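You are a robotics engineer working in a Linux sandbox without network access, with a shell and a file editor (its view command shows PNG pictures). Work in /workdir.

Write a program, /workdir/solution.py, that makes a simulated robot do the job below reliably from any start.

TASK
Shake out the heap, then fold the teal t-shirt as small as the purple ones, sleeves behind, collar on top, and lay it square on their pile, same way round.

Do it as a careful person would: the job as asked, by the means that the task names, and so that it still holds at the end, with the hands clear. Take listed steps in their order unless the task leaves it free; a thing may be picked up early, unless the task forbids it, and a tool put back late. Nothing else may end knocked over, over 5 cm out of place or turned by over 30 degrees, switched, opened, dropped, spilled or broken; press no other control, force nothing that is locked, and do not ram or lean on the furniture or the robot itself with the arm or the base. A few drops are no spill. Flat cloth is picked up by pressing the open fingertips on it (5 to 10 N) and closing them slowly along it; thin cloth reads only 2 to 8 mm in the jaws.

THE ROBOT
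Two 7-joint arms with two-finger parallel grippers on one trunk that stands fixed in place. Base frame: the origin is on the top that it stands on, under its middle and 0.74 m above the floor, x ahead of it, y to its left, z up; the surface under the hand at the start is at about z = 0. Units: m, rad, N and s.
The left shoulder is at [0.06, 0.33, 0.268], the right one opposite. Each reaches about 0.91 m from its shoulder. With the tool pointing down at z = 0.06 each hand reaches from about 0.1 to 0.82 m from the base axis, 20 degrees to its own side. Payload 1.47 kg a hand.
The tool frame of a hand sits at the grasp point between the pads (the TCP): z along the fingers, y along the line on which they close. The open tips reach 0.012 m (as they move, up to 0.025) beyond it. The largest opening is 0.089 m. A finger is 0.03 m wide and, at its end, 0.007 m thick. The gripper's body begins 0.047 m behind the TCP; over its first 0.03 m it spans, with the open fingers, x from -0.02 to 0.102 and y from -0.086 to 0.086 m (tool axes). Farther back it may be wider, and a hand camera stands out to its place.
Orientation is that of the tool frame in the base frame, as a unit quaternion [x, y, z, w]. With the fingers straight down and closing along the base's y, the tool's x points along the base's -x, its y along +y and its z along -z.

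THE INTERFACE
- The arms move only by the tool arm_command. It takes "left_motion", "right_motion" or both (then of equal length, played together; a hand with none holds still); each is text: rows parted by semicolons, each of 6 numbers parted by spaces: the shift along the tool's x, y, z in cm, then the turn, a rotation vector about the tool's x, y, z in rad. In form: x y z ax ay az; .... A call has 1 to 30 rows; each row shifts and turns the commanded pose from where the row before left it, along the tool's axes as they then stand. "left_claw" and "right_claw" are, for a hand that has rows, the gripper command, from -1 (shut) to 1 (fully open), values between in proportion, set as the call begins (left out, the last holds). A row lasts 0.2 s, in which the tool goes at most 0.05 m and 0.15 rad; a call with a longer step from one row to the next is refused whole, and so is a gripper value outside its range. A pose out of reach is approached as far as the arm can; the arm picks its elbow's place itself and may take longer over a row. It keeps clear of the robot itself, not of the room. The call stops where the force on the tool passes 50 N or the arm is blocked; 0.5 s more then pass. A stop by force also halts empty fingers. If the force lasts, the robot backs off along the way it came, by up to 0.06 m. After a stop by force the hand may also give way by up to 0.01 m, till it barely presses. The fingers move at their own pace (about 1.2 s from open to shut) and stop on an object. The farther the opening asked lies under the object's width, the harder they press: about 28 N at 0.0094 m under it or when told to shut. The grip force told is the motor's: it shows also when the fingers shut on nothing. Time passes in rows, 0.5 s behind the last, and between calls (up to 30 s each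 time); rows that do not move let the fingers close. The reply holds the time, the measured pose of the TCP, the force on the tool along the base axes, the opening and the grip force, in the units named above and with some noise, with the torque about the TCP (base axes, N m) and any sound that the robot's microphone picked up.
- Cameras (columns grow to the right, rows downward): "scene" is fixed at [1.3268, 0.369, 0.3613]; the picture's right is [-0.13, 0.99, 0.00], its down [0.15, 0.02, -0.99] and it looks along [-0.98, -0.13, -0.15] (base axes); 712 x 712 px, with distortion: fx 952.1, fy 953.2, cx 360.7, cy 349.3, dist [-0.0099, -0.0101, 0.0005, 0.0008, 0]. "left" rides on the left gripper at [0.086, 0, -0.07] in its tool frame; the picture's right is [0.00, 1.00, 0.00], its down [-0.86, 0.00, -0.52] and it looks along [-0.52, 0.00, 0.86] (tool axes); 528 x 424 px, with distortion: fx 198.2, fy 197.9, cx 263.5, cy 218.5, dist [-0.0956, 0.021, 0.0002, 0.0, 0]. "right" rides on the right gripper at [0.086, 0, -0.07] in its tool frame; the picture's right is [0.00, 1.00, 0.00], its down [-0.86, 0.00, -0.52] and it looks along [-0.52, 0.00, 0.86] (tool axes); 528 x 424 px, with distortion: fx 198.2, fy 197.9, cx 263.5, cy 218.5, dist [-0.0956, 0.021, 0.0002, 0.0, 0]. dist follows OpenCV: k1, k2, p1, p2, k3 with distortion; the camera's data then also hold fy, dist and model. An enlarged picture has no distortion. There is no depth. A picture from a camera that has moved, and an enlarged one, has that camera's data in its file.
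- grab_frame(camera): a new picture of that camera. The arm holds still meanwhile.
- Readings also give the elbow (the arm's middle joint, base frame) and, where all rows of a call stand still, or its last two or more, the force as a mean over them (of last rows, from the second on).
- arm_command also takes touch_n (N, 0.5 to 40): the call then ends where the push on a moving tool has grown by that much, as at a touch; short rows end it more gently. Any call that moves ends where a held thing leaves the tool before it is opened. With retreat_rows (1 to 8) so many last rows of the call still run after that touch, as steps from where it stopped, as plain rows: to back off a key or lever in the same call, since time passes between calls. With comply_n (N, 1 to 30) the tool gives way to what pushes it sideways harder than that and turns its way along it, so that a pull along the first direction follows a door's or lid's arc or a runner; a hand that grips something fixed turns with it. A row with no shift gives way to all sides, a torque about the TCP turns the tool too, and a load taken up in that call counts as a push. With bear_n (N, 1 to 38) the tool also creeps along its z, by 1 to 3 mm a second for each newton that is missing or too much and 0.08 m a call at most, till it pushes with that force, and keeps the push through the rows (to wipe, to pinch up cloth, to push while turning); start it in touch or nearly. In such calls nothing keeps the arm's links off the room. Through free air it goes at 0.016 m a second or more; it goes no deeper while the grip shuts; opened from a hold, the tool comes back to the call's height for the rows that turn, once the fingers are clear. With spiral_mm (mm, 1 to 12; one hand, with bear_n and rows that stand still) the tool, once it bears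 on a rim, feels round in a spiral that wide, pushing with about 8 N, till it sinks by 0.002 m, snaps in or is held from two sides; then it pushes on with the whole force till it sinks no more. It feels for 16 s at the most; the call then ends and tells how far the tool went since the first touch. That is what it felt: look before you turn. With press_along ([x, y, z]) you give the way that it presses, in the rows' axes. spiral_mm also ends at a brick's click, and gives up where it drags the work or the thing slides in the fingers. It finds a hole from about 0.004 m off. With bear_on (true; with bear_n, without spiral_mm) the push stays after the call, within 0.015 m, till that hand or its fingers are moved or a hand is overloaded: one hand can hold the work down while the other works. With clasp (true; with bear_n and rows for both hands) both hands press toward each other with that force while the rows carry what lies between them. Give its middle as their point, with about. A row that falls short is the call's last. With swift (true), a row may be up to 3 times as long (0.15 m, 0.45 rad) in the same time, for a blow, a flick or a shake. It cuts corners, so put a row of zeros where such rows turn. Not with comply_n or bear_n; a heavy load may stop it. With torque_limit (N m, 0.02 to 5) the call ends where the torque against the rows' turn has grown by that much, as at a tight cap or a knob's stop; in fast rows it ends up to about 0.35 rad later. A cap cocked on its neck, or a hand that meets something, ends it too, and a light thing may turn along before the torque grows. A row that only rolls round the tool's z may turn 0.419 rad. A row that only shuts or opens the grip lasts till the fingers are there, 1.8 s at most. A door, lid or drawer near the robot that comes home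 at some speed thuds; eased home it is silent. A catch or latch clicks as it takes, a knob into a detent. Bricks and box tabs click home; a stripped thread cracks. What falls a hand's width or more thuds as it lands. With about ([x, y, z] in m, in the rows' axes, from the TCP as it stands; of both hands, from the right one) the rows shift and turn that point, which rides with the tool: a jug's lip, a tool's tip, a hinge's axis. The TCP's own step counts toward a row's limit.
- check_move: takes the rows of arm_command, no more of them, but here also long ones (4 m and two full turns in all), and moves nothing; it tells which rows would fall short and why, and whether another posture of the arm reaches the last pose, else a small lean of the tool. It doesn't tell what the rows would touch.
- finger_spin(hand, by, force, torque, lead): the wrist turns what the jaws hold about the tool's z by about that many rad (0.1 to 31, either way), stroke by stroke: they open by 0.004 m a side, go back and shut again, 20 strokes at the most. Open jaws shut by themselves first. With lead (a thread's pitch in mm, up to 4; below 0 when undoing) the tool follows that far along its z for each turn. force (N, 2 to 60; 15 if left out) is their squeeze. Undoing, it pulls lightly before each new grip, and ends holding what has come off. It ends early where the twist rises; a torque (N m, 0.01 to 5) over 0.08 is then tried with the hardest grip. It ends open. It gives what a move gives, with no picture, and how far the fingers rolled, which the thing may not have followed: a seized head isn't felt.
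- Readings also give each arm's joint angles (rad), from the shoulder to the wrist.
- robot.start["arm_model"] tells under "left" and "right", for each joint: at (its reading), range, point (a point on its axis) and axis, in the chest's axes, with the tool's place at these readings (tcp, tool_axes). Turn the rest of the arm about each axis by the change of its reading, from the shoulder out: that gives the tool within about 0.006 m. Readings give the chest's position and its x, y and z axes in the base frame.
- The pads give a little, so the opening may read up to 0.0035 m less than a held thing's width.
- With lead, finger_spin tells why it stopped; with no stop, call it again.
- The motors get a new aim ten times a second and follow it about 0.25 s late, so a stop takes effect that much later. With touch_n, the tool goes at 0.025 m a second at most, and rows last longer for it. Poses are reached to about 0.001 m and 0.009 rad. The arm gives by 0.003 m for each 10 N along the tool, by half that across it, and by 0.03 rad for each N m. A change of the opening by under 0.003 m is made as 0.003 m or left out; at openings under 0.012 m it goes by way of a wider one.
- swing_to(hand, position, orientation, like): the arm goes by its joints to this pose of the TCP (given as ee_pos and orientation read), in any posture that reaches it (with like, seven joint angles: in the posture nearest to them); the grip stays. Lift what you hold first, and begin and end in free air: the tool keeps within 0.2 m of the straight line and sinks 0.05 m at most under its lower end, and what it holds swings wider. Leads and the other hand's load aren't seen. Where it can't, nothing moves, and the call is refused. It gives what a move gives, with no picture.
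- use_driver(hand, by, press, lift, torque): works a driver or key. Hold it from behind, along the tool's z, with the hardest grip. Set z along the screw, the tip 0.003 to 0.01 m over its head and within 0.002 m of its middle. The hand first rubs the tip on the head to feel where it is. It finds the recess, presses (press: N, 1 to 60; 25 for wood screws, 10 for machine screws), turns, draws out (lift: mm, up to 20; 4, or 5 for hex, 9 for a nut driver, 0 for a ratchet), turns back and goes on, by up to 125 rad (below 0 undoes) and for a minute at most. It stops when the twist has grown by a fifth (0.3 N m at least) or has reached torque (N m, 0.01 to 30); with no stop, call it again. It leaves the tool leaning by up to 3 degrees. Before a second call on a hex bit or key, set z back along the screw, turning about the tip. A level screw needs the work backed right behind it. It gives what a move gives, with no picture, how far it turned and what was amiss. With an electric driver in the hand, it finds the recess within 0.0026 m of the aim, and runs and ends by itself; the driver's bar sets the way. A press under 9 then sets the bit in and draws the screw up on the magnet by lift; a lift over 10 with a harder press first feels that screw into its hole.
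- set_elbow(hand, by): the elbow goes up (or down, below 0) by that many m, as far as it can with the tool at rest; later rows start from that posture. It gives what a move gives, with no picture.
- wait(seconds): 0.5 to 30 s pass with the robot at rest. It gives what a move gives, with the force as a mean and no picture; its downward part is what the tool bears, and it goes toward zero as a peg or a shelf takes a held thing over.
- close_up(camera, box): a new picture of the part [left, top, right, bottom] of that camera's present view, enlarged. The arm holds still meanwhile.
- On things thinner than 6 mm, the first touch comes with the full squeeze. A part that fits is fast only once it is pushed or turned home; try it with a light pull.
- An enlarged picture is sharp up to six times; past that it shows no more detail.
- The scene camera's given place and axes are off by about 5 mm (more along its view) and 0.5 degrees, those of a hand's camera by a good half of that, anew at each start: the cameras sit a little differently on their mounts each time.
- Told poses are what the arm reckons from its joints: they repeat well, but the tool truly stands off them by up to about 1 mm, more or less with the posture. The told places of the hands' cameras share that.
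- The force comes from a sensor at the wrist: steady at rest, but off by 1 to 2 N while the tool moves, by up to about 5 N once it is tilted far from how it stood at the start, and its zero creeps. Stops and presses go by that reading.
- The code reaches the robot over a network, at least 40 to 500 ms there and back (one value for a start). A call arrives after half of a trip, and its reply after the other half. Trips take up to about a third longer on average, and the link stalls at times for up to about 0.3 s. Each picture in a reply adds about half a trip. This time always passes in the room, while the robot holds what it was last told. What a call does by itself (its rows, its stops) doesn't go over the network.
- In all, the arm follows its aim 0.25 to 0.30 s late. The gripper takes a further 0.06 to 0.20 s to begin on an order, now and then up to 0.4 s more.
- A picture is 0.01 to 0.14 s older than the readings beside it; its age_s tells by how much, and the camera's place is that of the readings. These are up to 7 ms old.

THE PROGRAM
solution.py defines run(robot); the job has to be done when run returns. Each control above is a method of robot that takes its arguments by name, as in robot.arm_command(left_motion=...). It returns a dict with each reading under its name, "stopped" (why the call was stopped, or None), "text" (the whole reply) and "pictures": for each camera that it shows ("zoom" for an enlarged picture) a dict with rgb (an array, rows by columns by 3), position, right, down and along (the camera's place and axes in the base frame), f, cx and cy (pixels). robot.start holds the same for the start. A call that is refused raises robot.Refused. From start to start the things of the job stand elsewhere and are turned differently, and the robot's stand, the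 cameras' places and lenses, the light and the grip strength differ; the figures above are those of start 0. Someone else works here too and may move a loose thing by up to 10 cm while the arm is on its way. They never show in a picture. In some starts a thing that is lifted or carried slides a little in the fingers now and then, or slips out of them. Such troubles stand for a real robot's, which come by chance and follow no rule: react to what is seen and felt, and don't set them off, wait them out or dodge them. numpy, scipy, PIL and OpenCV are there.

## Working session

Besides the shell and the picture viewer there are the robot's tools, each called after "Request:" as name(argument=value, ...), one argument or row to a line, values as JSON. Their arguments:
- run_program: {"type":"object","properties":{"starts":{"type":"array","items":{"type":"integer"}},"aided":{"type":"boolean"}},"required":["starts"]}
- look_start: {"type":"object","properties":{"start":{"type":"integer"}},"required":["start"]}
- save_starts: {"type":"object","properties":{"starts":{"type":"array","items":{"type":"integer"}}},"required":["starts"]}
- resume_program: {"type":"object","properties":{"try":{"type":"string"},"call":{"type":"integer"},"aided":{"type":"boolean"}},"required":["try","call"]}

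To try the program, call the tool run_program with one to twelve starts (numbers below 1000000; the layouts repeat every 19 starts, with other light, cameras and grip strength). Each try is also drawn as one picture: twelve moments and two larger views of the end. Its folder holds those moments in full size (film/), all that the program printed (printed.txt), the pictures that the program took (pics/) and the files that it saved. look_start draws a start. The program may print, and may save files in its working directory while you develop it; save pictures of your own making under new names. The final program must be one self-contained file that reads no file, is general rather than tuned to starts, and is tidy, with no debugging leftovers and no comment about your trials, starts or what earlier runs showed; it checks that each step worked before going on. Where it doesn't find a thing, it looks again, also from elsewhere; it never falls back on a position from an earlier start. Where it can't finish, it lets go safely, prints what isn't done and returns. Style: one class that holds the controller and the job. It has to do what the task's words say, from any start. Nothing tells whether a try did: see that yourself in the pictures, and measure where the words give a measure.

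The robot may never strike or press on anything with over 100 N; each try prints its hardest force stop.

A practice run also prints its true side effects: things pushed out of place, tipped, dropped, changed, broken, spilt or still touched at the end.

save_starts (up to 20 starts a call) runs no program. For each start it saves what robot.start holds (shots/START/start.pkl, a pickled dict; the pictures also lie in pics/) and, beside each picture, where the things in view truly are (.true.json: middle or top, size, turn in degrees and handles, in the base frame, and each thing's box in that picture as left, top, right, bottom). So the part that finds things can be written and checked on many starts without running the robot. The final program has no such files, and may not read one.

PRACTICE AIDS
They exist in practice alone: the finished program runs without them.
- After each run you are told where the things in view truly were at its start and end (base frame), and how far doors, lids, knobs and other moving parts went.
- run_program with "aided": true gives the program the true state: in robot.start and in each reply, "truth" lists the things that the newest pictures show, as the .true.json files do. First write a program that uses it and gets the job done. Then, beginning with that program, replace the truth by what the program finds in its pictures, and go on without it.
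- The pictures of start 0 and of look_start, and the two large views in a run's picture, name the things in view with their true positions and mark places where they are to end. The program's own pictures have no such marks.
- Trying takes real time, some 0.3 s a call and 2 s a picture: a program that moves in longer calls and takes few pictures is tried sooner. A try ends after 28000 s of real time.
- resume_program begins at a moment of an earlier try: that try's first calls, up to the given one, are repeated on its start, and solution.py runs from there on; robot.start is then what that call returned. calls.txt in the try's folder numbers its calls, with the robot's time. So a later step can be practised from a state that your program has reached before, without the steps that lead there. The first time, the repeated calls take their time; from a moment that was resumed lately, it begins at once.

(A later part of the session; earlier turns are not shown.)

```bash
cd /workdir; cat w/a_head.py w/b_move.py
```

```text
"""Shakes out a t-shirt, folds it and lays it on the pile of folded ones.

Points on the table are complex numbers x + iy. Points of the shirt are complex too:
the real part runs from the hem to the collar, the imaginary part across.
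"""
from collections import namedtuple
from contextlib import suppress

import cv2
import numpy as np
from scipy.ndimage import binary_fill_holes, map_coordinates
from scipy.optimize import minimize
from scipy.spatial.transform import Rotation

# A hand: place, height, the side its camera stands on, and where the fingers lean to (rad).
Pose = namedtuple("Pose", "xy z yaw lean", defaults=(0j,))
# A picture redrawn from straight above, and the mask of one thing in it.
Plan = namedtuple("Plan", "rgb mask seen points")
# The shirt's pattern laid on the table; what lies beyond the crease is turned over.
Fit = namedtuple("Fit", "origin axis normal offset score", defaults=(1, 1, 0))
# A place on the shirt's edge, and the way from there into the cloth.
Grip = namedtuple("Grip", "xy inward")
# A folded shirt: its middle, the way from its collar to its crease, its length + i width, and where its print lies.
Packet = namedtuple("Packet", "middle way size picture")

MAIN, AID = 0, 1                    # the arm on the side of the free table, and the other one
BASE = (0.06 + 0.33j, 0.06 - 0.33j)
SHOULDER_Z, WRIST, ARM = 0.268, 0.247, 0.635
MAX_OPENING = 0.089
PINCH = 0.036                       # opening with which an edge is taken
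EMPTY, FIRM = 0.0007, 0.0015        # shut fingers hold nothing below the one reading, enough above the other
TOUCH_Z = 0.033                     # the fingertips are just clear of flat cloth
FAR = 0.85                          # farthest pinch from an arm's base

PARK = (Pose(0.25 + 0.75j, 0.35, 1.1), Pose(0.4 - 0.1j, 0.35, 0.6))
APART = (-8, 12)                    # degrees by which hands that work side by side lean apart
VIEWS = ((MAIN, 0.32 + 0.5j), (AID, 0.35 + 0.03j), (MAIN, 0.12 + 0.75j), (AID, 0.38 - 0.35j))
PILE_Z = 0.051
BOARD = 0.155 + 0.135j              # half the board's length and width
WIDTH = 0.164
PATIENCE = 600                      # seconds after which no new attempt is begun

CELL, CORNER, CELLS = 0.002, -0.3 - 0.6j, (560, 850)

HALF = np.array([0, 0.158j, 0.25 + 0.158j, 0.222 + 0.195j, 0.31 + 0.246j, 0.365 + 0.16j, 0.43 + 0.053j,
                 0.414 + 0.03j, 0.41])
PATTERN = np.r_[HALF, HALF[-2:0:-1].conj()]
OUTLINE = np.concatenate([np.linspace(a, b, int(abs(b - a) / 0.015) + 1, endpoint=False)
                          for a, b in zip(PATTERN, np.roll(PATTERN, -1))])
MIDDLE = 0.215
HEM, ARMPIT, CUFF, TIP, SEAM, NECK = HALF[1:7]
SHOULDER, NEAR_NECK = SEAM + (NECK - SEAM) * np.array([0.58, 0.85])
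FAR_TOP = OUTLINE[(OUTLINE.real > 0.2) & (OUTLINE.imag > -0.06)]
FAR_FOOT = OUTLINE[(OUTLINE.real < 0.1) & (OUTLINE.imag > 0.04)]


def cis(angle):
    return np.exp(1j * angle)


def deg(angle):
    return np.radians(angle)


def unit(z):
    return z / max(abs(z), 1e-9)


def along(z, direction):
    return (z * np.conj(direction)).real


def on_side(point, side):
    return complex(point.real, side * point.imag)


def wrap(angle, period=2 * np.pi):
    return (angle + period / 2) % period - period / 2


class ShirtFolder:
    """The controller of both arms and the job that they do."""

    def __init__(self, robot):
        self.robot, self.reply = robot, robot.start
        self.side = 1               # -1 mirrors the world, so that the free table is always at +y
        self.creases = None
        self.holding = set()
        self.last = None            # what was last done to open the shirt
        self.dragged_to = None
        self.edge = 0.55
        self.pile = None

    # ---------------------------------------------------------------- moving

    def name(self, hand):
        return ("left", "right")[::self.side][hand]

    def read(self, hand, what):
        return self.reply[f"{self.name(hand)}_{what}"]

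    def call(self, control, **arguments):
        self.reply = getattr(self.robot, control)(**arguments)
        if self.reply["stopped"]:
            raise RuntimeError(self.reply["stopped"])

    def tool(self, pose):
        """Position and rotation of the tool in the base frame."""
        tilt = Rotation.from_rotvec([self.side * pose.lean.imag, -pose.lean.real, 0])
        return (np.array([pose.xy.real, self.side * pose.xy.imag, pose.z]),
                tilt * Rotation.from_euler("xz", [np.pi, self.side * pose.yaw]))

    def pose(self, hand):
        """The measured pose; the last joint tells which way round the wrist is wound."""
        x, y, z = self.read(hand, "ee_pos")
        rotation = Rotation.from_quat(self.read(hand, "orientation"))
        fingers = rotation.apply([0, 0, 1])
        lean = unit(complex(fingers[0], self.side * fingers[1])) * np.arccos(np.clip(-fingers[2], -1, 1))
        pose = Pose(complex(x, self.side * y), z, 0.0, lean)
        yaw = self.side * (self.tool(pose)[1].inv() * rotation).as_rotvec()[2] * -1
        wound = self.heading(hand, pose.xy) + (1, -1)[hand] * self.read(hand, "joint angles")[6]
        return pose._replace(yaw=wound + wrap(yaw - wound))

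    def gap(self):
        return abs(self.pose(MAIN).xy - self.pose(AID).xy)

    @staticmethod
    def heading(hand, xy):
        return np.angle(xy - BASE[hand])

    @staticmethod
    def within_reach(hand, pose):
        """The pose, leaning out or in as much as the arm needs."""
        out, radius = unit(pose.xy - BASE[hand]), abs(pose.xy - BASE[hand])
        leans = pose.lean + out * np.arange(0, 1.4, 0.005) * (1 if radius > 0.4 else -0.4)
        wrists = abs(out * (radius - 0.02) - WRIST * leans * np.sinc(abs(leans) / np.pi))
        fine = (np.hypot(wrists, pose.z + WRIST * np.cos(abs(leans)) - SHOULDER_Z) < ARM) & (wrists > 0.2)
        return pose._replace(lean=leans[np.argmax(fine) if fine.any() else -1])

    def rows(self, hand, poses):
        place, rotation = np.array(self.read(hand, "ee_pos")), Rotation.from_quat(self.read(hand, "orientation"))
        rows = []
        for target, turned in map(self.tool, poses):
            rows.append(np.r_[100 * rotation.inv().apply(target - place), (rotation.inv() * turned).as_rotvec()])
            place, rotation = target, turned
        return ";".join(" ".join(f"{value:.4f}" for value in row) for row in rows)

    def play(self, paths, opening=None, **options):
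        """Plays one pose a row, for one hand or both."""
        for first in range(0, len(next(iter(paths.values()))), 30):
            arguments = {f"{self.name(h)}_motion": self.rows(h, path[first:first + 30]) for h, path in paths.items()}
            if opening is not None:
                arguments.update({f"{self.name(h)}_claw": 2 * opening / MAX_OPENING - 1 for h in paths})
            self.call("arm_command", **arguments, **options)
        if any(self.read(h, "width") < EMPTY for h in self.holding):
            raise RuntimeError("the cloth slipped out of the fingers")

    def move(self, *stations, pace=0.045, **options):
        """Moves through stations, each a pose for every hand that moves, by at most pace a row."""
        last = {h: self.pose(h) for h in stations[0]}
        paths = {h: [] for h in last}
        for station in stations:
            for count in range(1, 200):
                parts = {h: [last[h]] + [self.within_reach(h, Pose(*(a + (b - a) * k / count for a, b in zip(last[h], station[h]))))
                                         for k in range(1, count + 1)] for h in last}
                if all(max(np.hypot(abs(b.xy - a.xy), b.z - a.z), np.hypot(b.yaw - a.yaw, abs(b.lean - a.lean)) / 3) <= pace
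                       for part in parts.values() for a, b in zip(part, part[1:])):
                    break
            for h in last:
                paths[h] += parts[h][1:]
                last[h] = parts[h][-1]
        self.play(paths, swift=pace > 0.045, **options)
        for h, goal in last.items():
            if np.hypot(abs(self.pose(h).xy - goal.xy), self.pose(h).z - goal.z) > 0.025:
                raise RuntimeError(f"the {self.name(h)} hand did not get there")

    def swing(self, hand, pose, elbow=0.0):
        """Brings an empty hand to a pose with the arm in a plain posture, the elbow turned outward by elbow."""
        position, rotation = self.tool(self.within_reach(hand, pose))
        heading, sign = self.heading(hand, pose.xy), (1, -1)[hand]
        like = [elbow - sign * heading, -0.5, -elbow, 2.1, 0, 1.3, sign * (pose.yaw - heading)]
        arguments = dict(hand=self.name(hand), position=position.tolist(), orientation=rotation.as_quat().tolist(),
                         like=[float(q) for q in like])
        for other in (hand, 1 - hand):
            with suppress(self.robot.Refused):
                return self.call("swing_to", **arguments)
            if other not in self.holding:
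                here = self.pose(other)
                self.move({other: here._replace(xy=here.xy + 0.08 * unit(PARK[other].xy - here.xy),
                                                z=here.z + (0.06 if here.z < 0.3 else -0.06))})
        return self.call("swing_to", **arguments)

    def park(self, hand):
        if abs(self.pose(hand).xy - PARK[hand].xy) > 0.02:
            self.swing(hand, PARK[hand])

    def pinch_pose(self, hand, xy, inward, spin=0.0):
        """The pose for taking an edge: the jaws are level and close along inward, if the arm can reach so."""
        heading = self.heading(hand, xy)
        spin += wrap(np.angle(inward) + np.pi / 2 - heading - spin, np.pi)
        lean = self.within_reach(hand, Pose(xy, TOUCH_Z, 0)).lean
        if abs(lean) > 0.15:
            spin = np.clip(wrap(spin, np.pi), -0.5, 0.5)
        camera = cis(heading + spin)
        return Pose(xy + 0.012 * inward * abs(along(inward, camera)), TOUCH_Z, heading + spin,
                    camera * along(lean, camera) / max(np.cos(spin) ** 2, 0.25))

    def nip(self, hand, inward, opening):
        """Presses the inner finger on an edge and brings the outer one to it; tells whether they hold cloth."""
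        down = Rotation.from_quat(self.read(hand, "orientation")).inv().apply([0, 0, -1]).tolist()
        for _ in range(8):
            before = self.pose(hand)
            self.play({hand: [before] * 3}, bear_n=7, press_along=down)
            pose = self.pose(hand)
            if self.read(hand, "contact_force")[2] > 3 or before.z - pose.z < 0.003:
                break
        shift = 1j * cis(pose.yaw) * along(inward, 1j * cis(pose.yaw)) * opening / 2
        self.play({hand: [pose._replace(xy=pose.xy + k * shift) for k in (0.35, 0.7, 1, 1, 1)]}, 0,
                  bear_n=7, press_along=down)
        return self.read(hand, "width") > FIRM

    def pinch(self, spots, opening=PINCH, elbow=0.0):
        """Takes edges, given for each hand as a pose and the way into the cloth; a miss is tried again deeper."""
        for h, (pose, _) in sorted(spots.items()):
            self.swing(h, pose._replace(xy=pose.xy - 0.1 * pose.lean, z=pose.z + 0.1), elbow * (h == MAIN))
        self.move({h: pose for h, (pose, _) in spots.items()}, pace=0.03, opening=opening)
        for h, (pose, inward) in spots.items():
            for deeper in (0.011, 0.024, None):
                if self.nip(h, inward, opening):
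                    self.holding.add(h)
                    break
                self.play({h: [self.pose(h)]}, opening)
                if deeper is None:
                    raise RuntimeError("the fingers did not catch the cloth")
                again = pose._replace(xy=pose.xy + deeper * inward)
                self.move({h: self.pose(h)._replace(z=pose.z + 0.05)})
                self.move({h: again._replace(z=pose.z + 0.05)}, {h: again}, pace=0.02)

    def release(self, outward):
        """Lets go; each hand leaves outward, so that its inner finger lays the pinched edge flat."""
        poses = {h: self.pose(h) for h in outward}
        self.holding -= set(outward)
        self.play({h: [pose] for h, pose in poses.items()}, 0.025)
        with suppress(RuntimeError):            # a hand that is held up goes straight up from there
            self.move({h: p._replace(xy=p.xy + outward[h], z=p.z + 0.004) for h, p in poses.items()})
        poses = {h: self.pose(h) for h in outward}
        self.move({h: p._replace(xy=p.xy - 0.05 * p.lean, z=p.z + 0.085) for h, p in poses.items()})

    def shake(self):
        poses = {h: self.pose(h) for h in self.holding}
        swings = ((0.05, -0.02), (-0.05, -0.02), (0.05, -0.02), (-0.05, -0.02), (0, 0))
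        self.play({h: [p._replace(xy=p.xy + dx, z=p.z + dz) for dx, dz in swings] for h, p in poses.items()}, swift=True)
```

```bash
cd /workdir; cat w/d_job.py
```

```text
    # ---------------------------------------------------------------- opening the heap

    def trail(self, hand):
        """Lifts the shirt that one hand holds, shakes it and trails it over the table, so that it lies at length."""
        way = (((0.4 + 0.62j, 0.56, 40), (0.38 + 0.78j, 0.52, 50), (0.37 + 0.57j, 0.22, 30), (0.36 + 0.39j, 0.08, 10),
                (0.35 + 0.3j, 0.04, 0)),
               ((0.42 + 0.3j, 0.56, 50), (0.36 + 0.42j, 0.4, 60), (0.35 + 0.3j, 0.08, 60)))[hand]
        top, *down = ({hand: Pose(xy, z, deg(yaw))} for xy, z, yaw in way)
        start = self.pose(hand)
        self.move({hand: start._replace(z=np.clip(start.z + 0.12, 0.15, 0.5))}, top, pace=0.075)
        self.shake()
        self.move(*down, pace=0.06)
        self.last, self.dragged_to = "drag", self.pose(hand).xy
        self.release({hand: -0.025j})

    def drag(self, grip):
        self.pinch({MAIN: (self.pinch_pose(MAIN, *grip), grip.inward)})
        self.trail(MAIN)

    def take_off_pile(self):
        """Lifts the shirt straight off the pile and lays it on the table."""
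        points = self.look_on_pile().points
        xy = points[np.argmin(abs(points - self.pile.middle))]
        pose = self.pinch_pose(AID, xy, 1j)._replace(z=PILE_Z + TOUCH_Z + 0.012)
        self.pinch({AID: (pose, 1j)})
        self.move({AID: pose._replace(z=0.45)})
        self.trail(AID)

    def spread(self, grips, span, end, angle, tuck=0j):
        """Lifts the shirt with both hands, shakes it out and lays it down while the hands come in.

        The helping hand ends at end, with the main hand span away in the direction angle.
        """
        up = np.pi / 2
        line = up + wrap(np.angle(grips[MAIN].xy - grips[AID].xy) - up)
        twist = {h: 0.6 * wrap(line + np.pi * (h == MAIN) - np.angle(grip.inward)) for h, grip in grips.items()}
        spin = {h: (line - angle - twist[h]) / 2 - deg(30) * (h == AID) for h in grips}
        self.pinch({h: (self.pinch_pose(h, *grip, spin[h]), grip.inward) for h, grip in grips.items()})
        start = {h: self.pose(h) for h in grips}

        def both(xy, z, direction, width=None):
            places = {AID: xy, MAIN: xy + (width or span) * cis(direction)}
            yaws = {h: start[h].yaw + twist[h] + direction - line for h in places}
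            yaws[AID] = np.clip(yaws[AID], deg(-70), deg(105))
            yaws[MAIN] = np.clip(yaws[MAIN], deg(-95), deg(165))
            return {h: Pose(places[h], z, yaws[h], self.shy(h, places[h])) for h in places}

        hang, gap = 0.48 + 0.3j, min(self.gap() + 0.035, span)
        self.move({h: Pose(pose.xy + 0.04 * (pose.xy.real < 0.4), 0.12, pose.yaw) for h, pose in start.items()},
                  both((start[AID].xy + hang - 0.5j * gap) / 2 + 0.05, 0.3, (line + up) / 2, gap - 0.015),
                  both(hang - 0.5j * gap, 0.52, up, gap), pace=0.075)
        if gap < span - 0.01:
            with suppress(RuntimeError):        # the hands part till the cloth is taut
                self.move(both(hang - 0.5j * span, 0.52, up), touch_n=6)
            span = self.gap()
        self.shake()
        far = 0.645 + 0.25j
        self.move(both(0.64 + 0.22j, 0.38, up), both(far, 0.11, up), pace=0.075)
        bend = end + 0.26 * cis(angle - up)
        self.move(*(both((1 - k) ** 2 * far + 2 * k * (1 - k) * bend + k * k * end, 0.036 + 0.074 * (1 - k) ** 3,
                         up + (angle - up) * min(k / 0.75, 1)) for k in (0.25, 0.5, 0.75, 1)))
        if tuck:
            self.arc(self.pose(MAIN).xy + tuck)
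        self.release({AID: -0.02 * cis(angle), MAIN: 0.025 * unit(tuck or cis(angle))})

    @staticmethod
    def shy(hand, xy):
        """The lean that keeps a low hand's wrist away from the main arm's shoulder."""
        to_base = BASE[MAIN] - xy
        return unit(to_base) * np.clip(((0.33, 0.25)[hand] - abs(to_base)) / WRIST, 0, 0.5)

    def can_take(self, aid, main):
        """Whether the two hands can pinch these places together."""
        return (aid is not None and main is not None
                and abs(aid.xy - BASE[AID]) < FAR and abs(aid.xy - BASE[MAIN]) > 0.2
                and all(self.inside(g.xy) > 0.012 and self.beside_board(g.xy) > 0.02 for g in (aid, main))
                and abs(main.xy - BASE[MAIN]) > 0.26 and abs(main.xy - aid.xy) > 0.2
                and main.xy.imag > aid.xy.imag - 0.12)

    def spread_by_side(self, plan, fit, side):
        """Spreads the shirt by a sleeve and the hem corner below it, if both lie free."""
        tip, corner = (self.free_corner(plan, fit, on_side(point, side)) for point in (TIP, HEM))
        if tip is None or self.covered(fit, on_side(HEM, side)):
            return False
        for height in (0.02, 0.045, 0.07):
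            point = on_side(HEM + height, side)
            flat = along(point - MIDDLE, fit.normal) < fit.offset - 0.045
            hem = self.edge_grip(plan, fit, point, 1j * side) if flat else corner
            if self.can_take(tip, hem):
                self.last = "side"
                self.spread({AID: tip, MAIN: hem}, abs(TIP - HEM - height) - 0.005, 0.17 + 0.255j, deg(112))
                return True
        return False

    def spread_by_ends(self, near, far, span, kind):
        """Spreads the shirt by two opposite corners, if the hands can take them."""
        if not self.can_take(near, far):
            return False
        self.last = kind
        self.spread({AID: near, MAIN: far}, span, 0.28 + 0.29j, deg(121))
        return True

    def open_further(self):
        """One step from a heap toward a shirt that lies open; tells whether it is there."""
        plan = self.look()
        last, self.last = self.last, None
        clear = plan._replace(points=plan.points[(abs(plan.points - BASE[MAIN]) > 0.25)
                                                 & (self.beside_board(plan.points) > 0.04)
                                                 & (self.inside(plan.points) > 0.005)])
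        if self.beside_board(plan.points.mean()) < 0 or len(clear.points) < 100:
            self.take_off_pile()
            return False
        if last == "drag":
            far = self.far_end(plan, self.dragged_to)
            near = self.far_end(plan, far.xy)
            length = abs(far.xy - near.xy)
            if length < 0.4 or not self.spread_by_ends(near, far, min(length - 0.01, 0.48), "ends"):
                self.drag(far)
            return False
        fit = self.fit_creased(plan)
        if fit.score > 0.85:
            if any(self.spread_by_side(plan, fit, side) for side in (1, -1)):
                return True
            tips = [self.free_corner(plan, fit, on_side(TIP, side)) for side in (1, -1)]
            if last != "sleeves" and any(self.spread_by_ends(*tips[::k], 0.46, "sleeves") for k in (1, -1)):
                return False
            tips = [tip for tip in tips if tip and abs(tip.xy - BASE[MAIN]) > 0.27]
            if tips:
                self.drag(min(tips, key=lambda tip: tip.xy.imag))
                return False
        self.drag(self.far_end(clear, plan.points.mean()))
        return False

    # ---------------------------------------------------------------- folding

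    def fit_hem(self, plan, fit, toward):
        """How the pattern lies round the far hem corner, with the side seam running from there toward a point."""
        corner = self.corner(plan, fit.origin + fit.axis * HEM, fit.axis * cis(deg(135)), 0.15)
        if corner is None:
            raise RuntimeError("the hem is not where it belongs")
        return Fit(corner.xy - unit(toward - corner.xy) * HEM, unit(toward - corner.xy))

    def survey(self):
        """Finds the shirt lying with its far side open.

        Returns a plan, how the pattern lies round the collar and round the far hem corner, and whether that is flat.
        """
        plan = self.look()
        guesses = (Fit(plan.points.mean() - axis * (MIDDLE + 0.02j), axis) for axis in cis(deg([-55, -75])))
        top = max((self.fit_outline(plan, guess, FAR_TOP) for guess in guesses), key=lambda fit: fit.score)
        if top.score < 0.87:
            raise RuntimeError("the shirt does not lie open")
        armpit = top.origin + top.axis * ARMPIT
        hem = self.fit_hem(plan, top, armpit)
        missing = abs(ARMPIT - HEM) - abs(armpit - hem.origin - hem.axis * HEM)
        hem = self.fit_outline(plan, hem, FAR_FOOT)
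        return plan, top, hem, missing < 0.018 and hem.score > 0.8

    def near_edge(self, plan, fit, height):
        """Where the shirt's near edge is, across the pattern, at this height over the hem."""
        return along(self.border(plan, fit.origin + fit.axis * height, -1j * fit.axis) - fit.origin, 1j * fit.axis)

    def fold_first_side(self):
        """Lifts the shirt by the line of a side fold, so that this side hangs down behind it.

        The shirt comes down turned over, with the fold toward the robot; this is repeated till it lies on its face.
        """
        plan, top, hem, flat = self.survey()
        face_up = self.print_area(plan) > 0.0006
        for _ in range(6):
            folding, face_up = face_up and flat, not face_up
            point = SHOULDER if folding else NEAR_NECK
            grips = {AID: self.edge_grip(plan, top, point, 1), MAIN: self.edge_grip(plan, hem, HEM + 0.02, 1j)}
            if not self.can_take(grips[AID], grips[MAIN]):
                break
            landing = (0.32 + 0.315j, deg(140), 0.09 * cis(deg(44))) if folding else (0.26 + 0.28j, deg(120))
            self.spread(grips, abs(point - HEM - 0.02) - 0.02, *landing)
            plan, top, hem, flat = self.survey()
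            near = self.near_edge(plan, top, 0.36), self.near_edge(plan, hem, 0.05)
            if folding and flat and abs(near[0] + WIDTH / 2) < 0.02 and abs(near[1] + WIDTH / 2) < 0.025:
                return plan, top, hem
        raise RuntimeError("the first side is not folded straight")

    def arc(self, end, twist=0.0):
        """Carries the held edge over to end, low enough not to pull on the cloth that stays."""
        start = self.pose(MAIN)
        turns = np.linspace(0, np.pi, 9)[1:]
        self.move(*({MAIN: Pose(start.xy + k * (end - start.xy), start.z + k * (0.036 - start.z) + rise,
                                start.yaw + k * twist)} for k, rise in
                    zip((1 - np.cos(turns)) / 2, (0.4 * abs(end - start.xy) + 0.01) * np.sin(turns))))

    def turn_in(self, grip, end, outward):
        """Folds an edge over to end, where it is to point outward."""
        self.pinch({MAIN: (self.pinch_pose(MAIN, *grip, deg(-20)), grip.inward)})
        self.arc(end, np.angle(outward / grip.inward))
        self.release({MAIN: 0.025 * outward})

    def fold_second_side(self, plan, top, hem):
        """Folds the far side in, first the sleeve and then the hem; returns how the strip lies."""
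        near = self.near_edge(plan, top, 0.36), self.near_edge(plan, hem, 0.05)
        foot = hem.origin + hem.axis * 1j * near[1]
        axis = unit(top.origin + top.axis * complex(0.36, near[0]) - foot)
        width = 0.75 * WIDTH - near[0] / 2
        crease = foot + 1j * width * axis

        def mirrored(fit, point):
            return crease + axis * np.conj((fit.origin + fit.axis * point - crease) / axis)

        cuff, outward = np.linspace(TIP, CUFF, 11)[2:-1], -1j * unit(CUFF - TIP)
        cuff = cuff[min(np.count_nonzero(self.inside(top.origin + top.axis * cuff) < 0.015), len(cuff) - 1)]
        self.turn_in(self.edge_grip(plan, top, cuff, outward),
                     mirrored(top, cuff - outward * PINCH / 2) + 0.026j * axis, axis * np.conj(outward))
        plan = self.look()
        moved = self.fit_hem(plan, hem, crease + axis * (ARMPIT.real - 0.02j))
        self.turn_in(self.edge_grip(plan, moved, HEM + 0.02, 1j),
                     mirrored(hem, HEM + 0.015 - 0.5j * PINCH) + 0.005j * axis, -1j * axis)
        plan = self.look()
        strip = self.fit_outline(plan, Fit(foot + 0.5j * width * axis, axis),
                                 OUTLINE.real + 1j * np.clip(OUTLINE.imag, -WIDTH / 2, WIDTH / 2))
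        if strip.score < 0.65:
            raise RuntimeError("the sides are not folded in")
        return plan, strip

    def take_end(self, plan, middle, axis, half):
        """Pinches the end of the folded shirt that axis points to, with both hands side by side.

        Returns the point of the middle line between the hands, and a maker of poses that carry this point.
        """
        spots = {}
        for h, side in ((AID, -1), (MAIN, 1)):
            xy = self.border(plan, middle + 1j * side * half * axis, axis) - 0.004 * axis
            yaw = self.heading(h, xy) + wrap(np.angle(1j * axis) - self.heading(h, xy))
            lean = deg(APART[h]) * 1j * axis
            radial = self.within_reach(h, Pose(xy, TOUCH_Z, yaw, lean)).lean - lean
            spots[h] = Pose(xy, TOUCH_Z, yaw, lean + 1.3 * abs(radial) * 1j * axis), -axis
        self.pinch(spots, 0.044, 0.5)
        start = {h: self.pose(h) for h in spots}
        here = middle + axis * np.mean([along(pose.xy - middle, axis) for pose in start.values()])

        def both(xy, z, direction=axis, lean=0.0):
            places = {h: xy + (pose.xy - here) * direction / axis for h, pose in start.items()}
            return {h: Pose(place, z, min(start[h].yaw + np.angle(direction / axis), self.heading(h, place) + deg(160)),
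                            direction * (lean + deg(APART[h]) * 1j) + self.shy(AID, places[AID] - 0.025j * direction))
                    for h, place in places.items()}

        return here, both

    def fold_in_half(self, plan, strip):
        """Takes both shoulders, draws the strip into reach, short of the board, and lays the collar on the hem."""
        axis = strip.axis
        hems = strip.origin + axis * np.arange(0.04, 0.35, 0.005)
        reach = abs(hems - axis * (0.02 + 0.075j) - BASE[AID])
        room = ((self.inside(hems + axis * (MIDDLE + 0.5j * WIDTH)) > 0.015)
                & (np.minimum(*(self.beside_board(hems + axis * (MIDDLE + 0.012 + y)) for y in (-0.08j, 0.08j))) > 0.02))
        hem = hems[np.argmax((reach < 0.7) | ((reach < FAR - 0.01) & ~room))]
        here, both = self.take_end(plan, strip.origin + axis * 0.3, axis, 0.07)
        length = along(here - strip.origin, axis)
        end = NECK.real - length - 0.055
        self.move(both(here + 0.02 * axis, 0.07), both(hem + (length - 0.02) * axis, 0.11))
        self.move(*(both(hem + forward * axis, z) for forward, z in
                    ((0.29, 0.18), (0.18, 0.19), (0.09, 0.15), (end + 0.02, 0.09), (end, 0.045))))
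        self.release({h: -0.03 * axis for h in (AID, MAIN)})
        self.park(AID)

    def lay_on_pile(self, toward_crease):
        """Takes the folded shirt by its crease and draws it onto the pile."""
        self.find_pile()
        pile, way = self.pile[:2]
        plan = self.look()
        packet = self.packet(plan, self.is_teal)
        axis = toward_crease * cis(wrap(np.angle(packet.way / toward_crease), np.pi / 2))
        if abs(packet.size - self.pile.size) > 0.06 or not packet.picture:
            raise RuntimeError("the shirt is not folded to size")
        here, both = self.take_end(plan, packet.middle, axis, 0.07)
        self.move(both(here - 0.02 * axis, 0.1), both(here - 0.08 * axis, 0.22),
                  both(here - 0.1 * axis, 0.33), both(pile + 0.02 * way, 0.34, way, -0.15))
        self.move(both(pile - 0.1 * way, 0.32, way, -0.3), both(pile - 0.1 * way, 0.26, way, -0.3))
        self.move(*(both(pile + forward * way, PILE_Z + z, way, lean) for forward, z, lean in
                    ((-0.04, 0.17, -0.3), (0.02, 0.115, -0.3), (0.066, 0.07, -0.3), (0.103, 0.04, -0.4))))
        self.release({h: 0.025 * way for h in (AID, MAIN)})

    def flaws(self):
        """By how much the shirt on the pile misses its edges and its size, sticks out, and has its print aside."""
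        plan = self.look_on_pile()
        local, half = (plan.points - self.pile.middle) / self.pile.way, self.pile.size / 2
        ends = [along(local, way) for way in (1, -1, 1j, -1j)]
        over = np.array([end.max() for end in ends]) - [half.real, half.real, half.imag, half.imag]
        out = [end.max() - np.sort(end)[-400] for end in ends]
        packet = self.packet(plan, self.is_teal)
        picture = (packet.middle + packet.way * packet.picture - self.pile.middle) / self.pile.way - self.pile.picture
        return over, over[::2] + over[1::2], np.array(out), picture

    # ---------------------------------------------------------------- the job

    def recover(self):
        """Frees both hands; cloth that hangs from one of them is first laid down on the table."""
        hanging = [h for h in sorted(self.holding) if self.read(h, "width") > EMPTY and self.pose(h).z > 0.05]
        self.holding, self.last = set(hanging[:1]), None
        for hand in {AID, MAIN} - self.holding:
            with suppress(RuntimeError, self.robot.Refused):
                self.release({hand: 0j})
                if hanging:
                    self.swing(hand, PARK[hand])
        for hand in hanging[:1]:
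            try:
                self.trail(hand)
            except (RuntimeError, self.robot.Refused):
                with suppress(RuntimeError, self.robot.Refused):
                    self.release({hand: 0j})

    def step(self):
        """Does the next thing that the shirt needs; tells whether the job is done."""
        if self.pile is None:
            self.find_pile()
        if not self.open_further():
            return False
        plan, strip = self.fold_second_side(*self.fold_first_side())
        self.fold_in_half(plan, strip)
        self.lay_on_pile(strip.axis)
        over, size, out, picture = self.flaws()
        return max(*abs(over), *abs(size), *out, abs(picture) - 0.01) < 0.02

    def run(self):
        done = False
        while not done and self.reply["time"] < PATIENCE:
            try:
                done = self.step()
            except (RuntimeError, self.robot.Refused):
                self.recover()
        for hand in (AID, MAIN):
            with suppress(RuntimeError, self.robot.Refused):
                self.park(hand)
        if not done:
            print("Not done: the teal t-shirt does not lie neatly folded on the pile.")


def run(robot):
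    ShirtFolder(robot).run()
```

Request:
run_program(
  starts=[0,1,2,3,4,5,12,14,15,16,18,13],
  aided=true,
)

```text
start 0: the program ran to its end; ended at 364 s after 199 calls; force stops 0; side effects: none; picture: runs/025_start0/film.png
truly, at the start (base frame, m): teal painting t-shirt middle [0.326, 0.416, 0.032], its own corners (two of the hem, then the upper outer ends) [[0.259, 0.417, 0.002], [0.313, 0.42, 0.001], [0.369, 0.322, 0.001], [0.268, 0.497, 0.001]], the middle of its top edge [0.421, 0.394, 0.002], 21% lying open; folded purple t-shirt middle [0.32, 0.047, 0.04], turned 95.0 degrees; folded purple t-shirt middle [0.308, 0.04, 0.019], turned 92.0 degrees; t-shirt board middle [0.315, 0.042, 0.005], turned 93.0 degrees
truly, at the end (base frame, m): teal painting t-shirt middle [0.317, 0.052, 0.06], its own corners (two of the hem, then the upper outer ends) [[0.199, -0.032, 0.051], [0.203, 0.153, 0.019], [0.346, 0.103, 0.057], [0.285, 0.043, 0.056]], the middle of its top edge [0.228, 0.036, 0.057], 33% lying open; folded purple t-shirt middle [0.32, 0.047, 0.04], turned 95.0 degrees; folded purple t-shirt middle [0.308, 0.04, 0.019], turned 92.0 degrees; t-shirt board middle [0.315, 0.042, 0.005], turned 93.0 degrees; yellow duster middle [0.132, 0.924, 0.02], its own corners [[0.075, 0.893, 0.001], [0.036, 0.97, 0.001], [0.129, 0.898, 0.047], [0.19, 0.85, 0.001]], 21% lying open

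start 1: the program ran to its end; ended at 399 s after 222 calls; force stops 0; side effects: none; picture: runs/025_start1/film.png
truly, at the start (base frame, m): teal painting t-shirt middle [0.329, 0.399, 0.032], its own corners (two of the hem, then the upper outer ends) [[0.314, 0.361, 0.001], [0.312, 0.413, 0.001], [0.32, 0.515, 0.003], [0.391, 0.36, 0.001]], the middle of its top edge [0.326, 0.434, 0.05], 19% lying open; folded purple t-shirt middle [0.316, -0.002, 0.04], turned 99.0 degrees; folded purple t-shirt middle [0.304, -0.013, 0.019], turned 97.0 degrees; t-shirt board middle [0.311, -0.007, 0.005], turned 98.0 degrees
truly, at the end (base frame, m): teal painting t-shirt middle [0.32, 0.009, 0.065], its own corners (two of the hem, then the upper outer ends) [[0.242, -0.023, 0.072], [0.234, 0.039, 0.063], [0.279, 0.043, 0.066], [0.289, 0.037, 0.077]], the middle of its top edge [0.217, -0.019, 0.054], 28% lying open; folded purple t-shirt middle [0.316, -0.002, 0.04], turned 99.0 degrees; folded purple t-shirt middle [0.305, -0.013, 0.019], turned 97.0 degrees; t-shirt board middle [0.311, -0.007, 0.005], turned 98.0 degrees; yellow duster middle [0.132, 0.924, 0.02], its own corners [[0.075, 0.893, 0.001], [0.036, 0.97, 0.001], [0.129, 0.898, 0.047], [0.19, 0.85, 0.001]], 21% lying open

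start 2: the program ran to its end; ended at 512 s after 255 calls; force stops 0; side effects: none; picture: runs/025_start2/film.png
truly, at the start (base frame, m): teal painting t-shirt middle [0.324, 0.404, 0.032], its own corners (two of the hem, then the upper outer ends) [[0.391, 0.403, 0.002], [0.337, 0.4, 0.001], [0.282, 0.498, 0.001], [0.382, 0.323, 0.001]], the middle of its top edge [0.229, 0.426, 0.002], 20% lying open; folded purple t-shirt middle [0.353, 0.086, 0.04], turned 100.0 degrees; folded purple t-shirt middle [0.342, 0.074, 0.019], turned 97.0 degrees; t-shirt board middle [0.349, 0.081, 0.005], turned 99.0 degrees
truly, at the end (base frame, m): teal painting t-shirt middle [0.371, 0.096, 0.065], its own corners (two of the hem, then the upper outer ends) [[0.242, 0.076, 0.052], [0.27, 0.116, 0.061], [0.288, 0.102, 0.066], [0.391, 0.122, 0.08]], the middle of its top edge [0.285, 0.048, 0.069], 26% lying open; folded purple t-shirt middle [0.353, 0.086, 0.04], turned 100.0 degrees; folded purple t-shirt middle [0.342, 0.074, 0.019], turned 97.0 degrees; yellow duster middle [0.132, 0.924, 0.02], its own corners [[0.075, 0.893, 0.001], [0.036, 0.97, 0.001], [0.129, 0.898, 0.047], [0.19, 0.85, 0.001]], 21% lying open; t-shirt board middle [0.349, 0.081, 0.005], turned 99.0 degrees

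start 3: the program ran to its end; ended at 649 s after 302 calls; force stops 0; side effects: none; picture: runs/025_start3/film.png
truly, at the start (base frame, m): teal painting t-shirt middle [0.324, 0.404, 0.032], its own corners (two of the hem, then the upper outer ends) [[0.391, 0.403, 0.002], [0.337, 0.4, 0.001], [0.281, 0.498, 0.001], [0.382, 0.323, 0.001]], the middle of its top edge [0.229, 0.426, 0.002], 20% lying open; folded purple t-shirt middle [0.305, 0.047, 0.04], turned 87.0 degrees; folded purple t-shirt middle [0.295, 0.046, 0.019], turned 85.0 degrees; t-shirt board middle [0.299, 0.042, 0.005], turned 86.0 degrees
truly, at the end (base frame, m): teal painting t-shirt middle [0.319, 0.063, 0.064], its own corners (two of the hem, then the upper outer ends) [[0.184, 0.031, 0.053], [0.239, 0.164, 0.039], [0.26, 0.098, 0.059], [0.353, 0.05, 0.055]], the middle of its top edge [0.211, 0.047, 0.061], 30% lying open; folded purple t-shirt middle [0.305, 0.047, 0.04], turned 87.0 degrees; folded purple t-shirt middle [0.295, 0.046, 0.019], turned 85.0 degrees; t-shirt board middle [0.299, 0.042, 0.005], turned 86.0 degrees; yellow duster middle [0.132, 0.924, 0.02], its own corners [[0.075, 0.893, 0.001], [0.036, 0.97, 0.001], [0.128, 0.898, 0.047], [0.19, 0.85, 0.001]], 21% lying open

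start 4: the program ran to its end; ended at 342 s after 164 calls; force stops 0; side effects: none; picture: runs/025_start4/film.png
truly, at the start (base frame, m): teal painting t-shirt middle [0.329, 0.399, 0.032], its own corners (two of the hem, then the upper outer ends) [[0.314, 0.361, 0.001], [0.312, 0.413, 0.001], [0.32, 0.515, 0.003], [0.391, 0.36, 0.001]], the middle of its top edge [0.326, 0.434, 0.05], 19% lying open; folded purple t-shirt middle [0.342, 0.052, 0.04], turned 110.0 degrees; folded purple t-shirt middle [0.334, 0.043, 0.019], turned 108.0 degrees; t-shirt board middle [0.339, 0.046, 0.005], turned 109.0 degrees
truly, at the end (base frame, m): teal painting t-shirt middle [0.345, 0.051, 0.061], its own corners (two of the hem, then the upper outer ends) [[0.257, -0.09, 0.047], [0.221, 0.073, 0.067], [0.328, 0.088, 0.055], [0.304, -0.005, 0.056]], the middle of its top edge [0.263, 0.012, 0.057], 33% lying open; folded purple t-shirt middle [0.342, 0.052, 0.04], turned 110.0 degrees; folded purple t-shirt middle [0.334, 0.043, 0.019], turned 108.0 degrees; t-shirt board middle [0.339, 0.046, 0.005], turned 109.0 degrees; yellow duster middle [0.132, 0.924, 0.02], its own corners [[0.075, 0.893, 0.001], [0.036, 0.97, 0.001], [0.128, 0.898, 0.047], [0.19, 0.85, 0.001]], 21% lying open

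start 5: the program ran to its end; ended at 716 s after 338 calls; force stops 0; side effects: none; picture: runs/025_start5/film.png
truly, at the start (base frame, m): teal painting t-shirt middle [0.321, 0.421, 0.032], its own corners (two of the hem, then the upper outer ends) [[0.336, 0.459, 0.001], [0.338, 0.407, 0.001], [0.33, 0.305, 0.003], [0.259, 0.46, 0.001]], the middle of its top edge [0.324, 0.386, 0.05], 20% lying open; folded purple t-shirt middle [0.314, 0.029, 0.04], turned 68.0 degrees; folded purple t-shirt middle [0.305, 0.025, 0.019], turned 65.0 degrees; t-shirt board middle [0.308, 0.026, 0.005], turned 67.0 degrees
truly, at the end (base frame, m): teal painting t-shirt middle [0.319, 0.031, 0.064], its own corners (two of the hem, then the upper outer ends) [[0.192, 0.028, 0.061], [0.257, 0.104, 0.069], [0.289, 0.087, 0.063], [0.303, 0.054, 0.074]], the middle of its top edge [0.227, 0.063, 0.057], 29% lying open; folded purple t-shirt middle [0.315, 0.029, 0.04], turned 68.0 degrees; folded purple t-shirt middle [0.305, 0.025, 0.019], turned 65.0 degrees; t-shirt board middle [0.308, 0.026, 0.005], turned 67.0 degrees; yellow duster middle [0.132, 0.924, 0.02], its own corners [[0.075, 0.893, 0.001], [0.036, 0.97, 0.001], [0.128, 0.898, 0.047], [0.19, 0.85, 0.001]], 21% lying open

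start 12: the program ran to its end; ended at 836 s after 407 calls; force stops 0; side effects: none; picture: runs/025_start12/film.png
truly, at the start (base frame, m): teal painting t-shirt middle [0.326, 0.416, 0.032], its own corners (two of the hem, then the upper outer ends) [[0.259, 0.417, 0.002], [0.313, 0.42, 0.001], [0.369, 0.322, 0.001], [0.268, 0.497, 0.001]], the middle of its top edge [0.421, 0.394, 0.002], 21% lying open; folded purple t-shirt middle [0.365, 0.034, 0.04], turned 81.0 degrees; folded purple t-shirt middle [0.355, 0.038, 0.019], turned 79.0 degrees; t-shirt board middle [0.359, 0.031, 0.005], turned 80.0 degrees
truly, at the end (base frame, m): teal painting t-shirt middle [0.369, 0.036, 0.064], its own corners (two of the hem, then the upper outer ends) [[0.242, 0.019, 0.05], [0.304, 0.164, 0.011], [0.323, 0.054, 0.065], [0.394, 0.033, 0.057]], the middle of its top edge [0.267, 0.026, 0.062], 30% lying open; folded purple t-shirt middle [0.365, 0.034, 0.04], turned 81.0 degrees; folded purple t-shirt middle [0.355, 0.038, 0.019], turned 79.0 degrees; t-shirt board middle [0.359, 0.031, 0.005], turned 80.0 degrees

start 14: the program ran to its end; ended at 370 s after 198 calls; force stops 0; side effects: none; picture: runs/025_start14/film.png
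truly, at the start (base frame, m): teal painting t-shirt middle [0.329, 0.399, 0.032], its own corners (two of the hem, then the upper outer ends) [[0.314, 0.361, 0.001], [0.312, 0.413, 0.001], [0.32, 0.515, 0.003], [0.391, 0.36, 0.001]], the middle of its top edge [0.326, 0.434, 0.05], 19% lying open; folded purple t-shirt middle [0.33, 0.035, 0.04], turned 110.0 degrees; folded purple t-shirt middle [0.322, 0.026, 0.019], turned 108.0 degrees; t-shirt board middle [0.327, 0.029, 0.005], turned 109.0 degrees
truly, at the end (base frame, m): teal painting t-shirt middle [0.332, 0.032, 0.063], its own corners (two of the hem, then the upper outer ends) [[0.258, -0.052, 0.052], [0.237, 0.067, 0.052], [0.235, 0.117, 0.068], [0.288, -0.014, 0.057]], the middle of its top edge [0.228, -0.021, 0.052], 32% lying open; folded purple t-shirt middle [0.33, 0.035, 0.04], turned 110.0 degrees; folded purple t-shirt middle [0.322, 0.026, 0.019], turned 108.0 degrees; t-shirt board middle [0.327, 0.029, 0.005], turned 109.0 degrees; yellow duster middle [0.132, 0.924, 0.02], its own corners [[0.075, 0.893, 0.001], [0.036, 0.97, 0.001], [0.129, 0.898, 0.047], [0.19, 0.85, 0.001]], 21% lying open

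start 15: the program ran to its end; ended at 363 s after 192 calls; force stops 0; side effects: none; picture: runs/025_start15/film.png
truly, at the start (base frame, m): teal painting t-shirt middle [0.321, 0.421, 0.032], its own corners (two of the hem, then the upper outer ends) [[0.336, 0.459, 0.001], [0.338, 0.407, 0.001], [0.33, 0.305, 0.003], [0.259, 0.46, 0.001]], the middle of its top edge [0.324, 0.386, 0.05], 20% lying open; folded purple t-shirt middle [0.382, 0.004, 0.04], turned 83.0 degrees; folded purple t-shirt middle [0.373, 0.007, 0.019], turned 81.0 degrees; t-shirt board middle [0.377, 0.0, 0.005], turned 82.0 degrees
truly, at the end (base frame, m): teal painting t-shirt middle [0.381, 0.012, 0.063], its own corners (two of the hem, then the upper outer ends) [[0.254, -0.067, 0.054], [0.306, 0.053, 0.063], [0.304, 0.009, 0.06], [0.323, -0.018, 0.058]], the middle of its top edge [0.277, 0.028, 0.053], 31% lying open; folded purple t-shirt middle [0.383, 0.004, 0.04], turned 83.0 degrees; folded purple t-shirt middle [0.373, 0.007, 0.019], turned 81.0 degrees; t-shirt board middle [0.377, 0.0, 0.005], turned 82.0 degrees; yellow duster middle [0.132, 0.924, 0.02], its own corners [[0.075, 0.893, 0.001], [0.036, 0.97, 0.001], [0.129, 0.898, 0.047], [0.19, 0.85, 0.001]], 21% lying open

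start 16: the program ran to its end; ended at 339 s after 162 calls; force stops 0; side effects: none; picture: runs/025_start16/film.png
truly, at the start (base frame, m): teal painting t-shirt middle [0.329, 0.399, 0.032], its own corners (two of the hem, then the upper outer ends) [[0.314, 0.361, 0.001], [0.312, 0.413, 0.001], [0.32, 0.515, 0.003], [0.391, 0.36, 0.001]], the middle of its top edge [0.326, 0.434, 0.05], 19% lying open; folded purple t-shirt middle [0.304, -0.042, 0.04], turned 80.0 degrees; folded purple t-shirt middle [0.294, -0.04, 0.019], turned 77.0 degrees; t-shirt board middle [0.298, -0.046, 0.005], turned 79.0 degrees
truly, at the end (base frame, m): teal painting t-shirt middle [0.308, -0.039, 0.063], its own corners (two of the hem, then the upper outer ends) [[0.192, -0.084, 0.056], [0.227, 0.075, 0.053], [0.262, -0.025, 0.063], [0.274, -0.027, 0.08]], the middle of its top edge [0.202, -0.046, 0.054], 31% lying open; folded purple t-shirt middle [0.305, -0.043, 0.04], turned 79.0 degrees; folded purple t-shirt middle [0.294, -0.04, 0.019], turned 77.0 degrees; t-shirt board middle [0.298, -0.046, 0.005], turned 79.0 degrees; yellow duster middle [0.132, 0.924, 0.02], its own corners [[0.075, 0.893, 0.001], [0.036, 0.97, 0.001], [0.129, 0.898, 0.047], [0.19, 0.85, 0.001]], 21% lying open

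start 18: the program ran to its end; ended at 491 s after 248 calls; force stops 0; side effects: none; picture: runs/025_start18/film.png
truly, at the start (base frame, m): teal painting t-shirt middle [0.326, 0.416, 0.032], its own corners (two of the hem, then the upper outer ends) [[0.259, 0.417, 0.002], [0.313, 0.42, 0.001], [0.369, 0.322, 0.001], [0.268, 0.497, 0.001]], the middle of its top edge [0.421, 0.394, 0.002], 21% lying open; folded purple t-shirt middle [0.345, -0.018, 0.04], turned 118.0 degrees; folded purple t-shirt middle [0.339, -0.023, 0.019], turned 115.0 degrees; t-shirt board middle [0.343, -0.025, 0.005], turned 117.0 degrees
truly, at the end (base frame, m): teal painting t-shirt middle [0.339, -0.007, 0.061], its own corners (two of the hem, then the upper outer ends) [[0.279, -0.126, 0.056], [0.245, 0.051, 0.01], [0.256, 0.004, 0.056], [0.328, -0.045, 0.056]], the middle of its top edge [0.25, -0.067, 0.053], 33% lying open; folded purple t-shirt middle [0.345, -0.018, 0.04], turned 118.0 degrees; folded purple t-shirt middle [0.339, -0.023, 0.019], turned 115.0 degrees; t-shirt board middle [0.343, -0.025, 0.005], turned 117.0 degrees; yellow duster middle [0.132, 0.924, 0.02], its own corners [[0.075, 0.893, 0.001], [0.036, 0.97, 0.001], [0.129, 0.898, 0.047], [0.19, 0.85, 0.001]], 21% lying open

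start 13: the program ran to its end; ended at 558 s after 286 calls; force stops 0; side effects: none; picture: runs/025_start13/film.png
truly, at the start (base frame, m): teal painting t-shirt middle [0.329, 0.399, 0.032], its own corners (two of the hem, then the upper outer ends) [[0.314, 0.361, 0.001], [0.312, 0.413, 0.001], [0.32, 0.515, 0.003], [0.391, 0.36, 0.001]], the middle of its top edge [0.326, 0.434, 0.05], 19% lying open; folded purple t-shirt middle [0.347, 0.094, 0.04], turned 110.0 degrees; folded purple t-shirt middle [0.339, 0.085, 0.019], turned 107.0 degrees; t-shirt board middle [0.344, 0.088, 0.005], turned 109.0 degrees
truly, at the end (base frame, m): teal painting t-shirt middle [0.343, 0.108, 0.06], its own corners (two of the hem, then the upper outer ends) [[0.273, 0.017, 0.054], [0.244, 0.177, 0.012], [0.246, 0.128, 0.052], [0.354, 0.05, 0.062]], the middle of its top edge [0.238, 0.068, 0.052], 33% lying open; folded purple t-shirt middle [0.347, 0.094, 0.04], turned 109.0 degrees; folded purple t-shirt middle [0.339, 0.085, 0.019], turned 107.0 degrees; yellow duster middle [0.132, 0.924, 0.02], its own corners [[0.075, 0.893, 0.001], [0.036, 0.97, 0.001], [0.128, 0.898, 0.047], [0.19, 0.85, 0.001]], 21% lying open; t-shirt board middle [0.344, 0.088, 0.005], turned 109.0 degrees
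```

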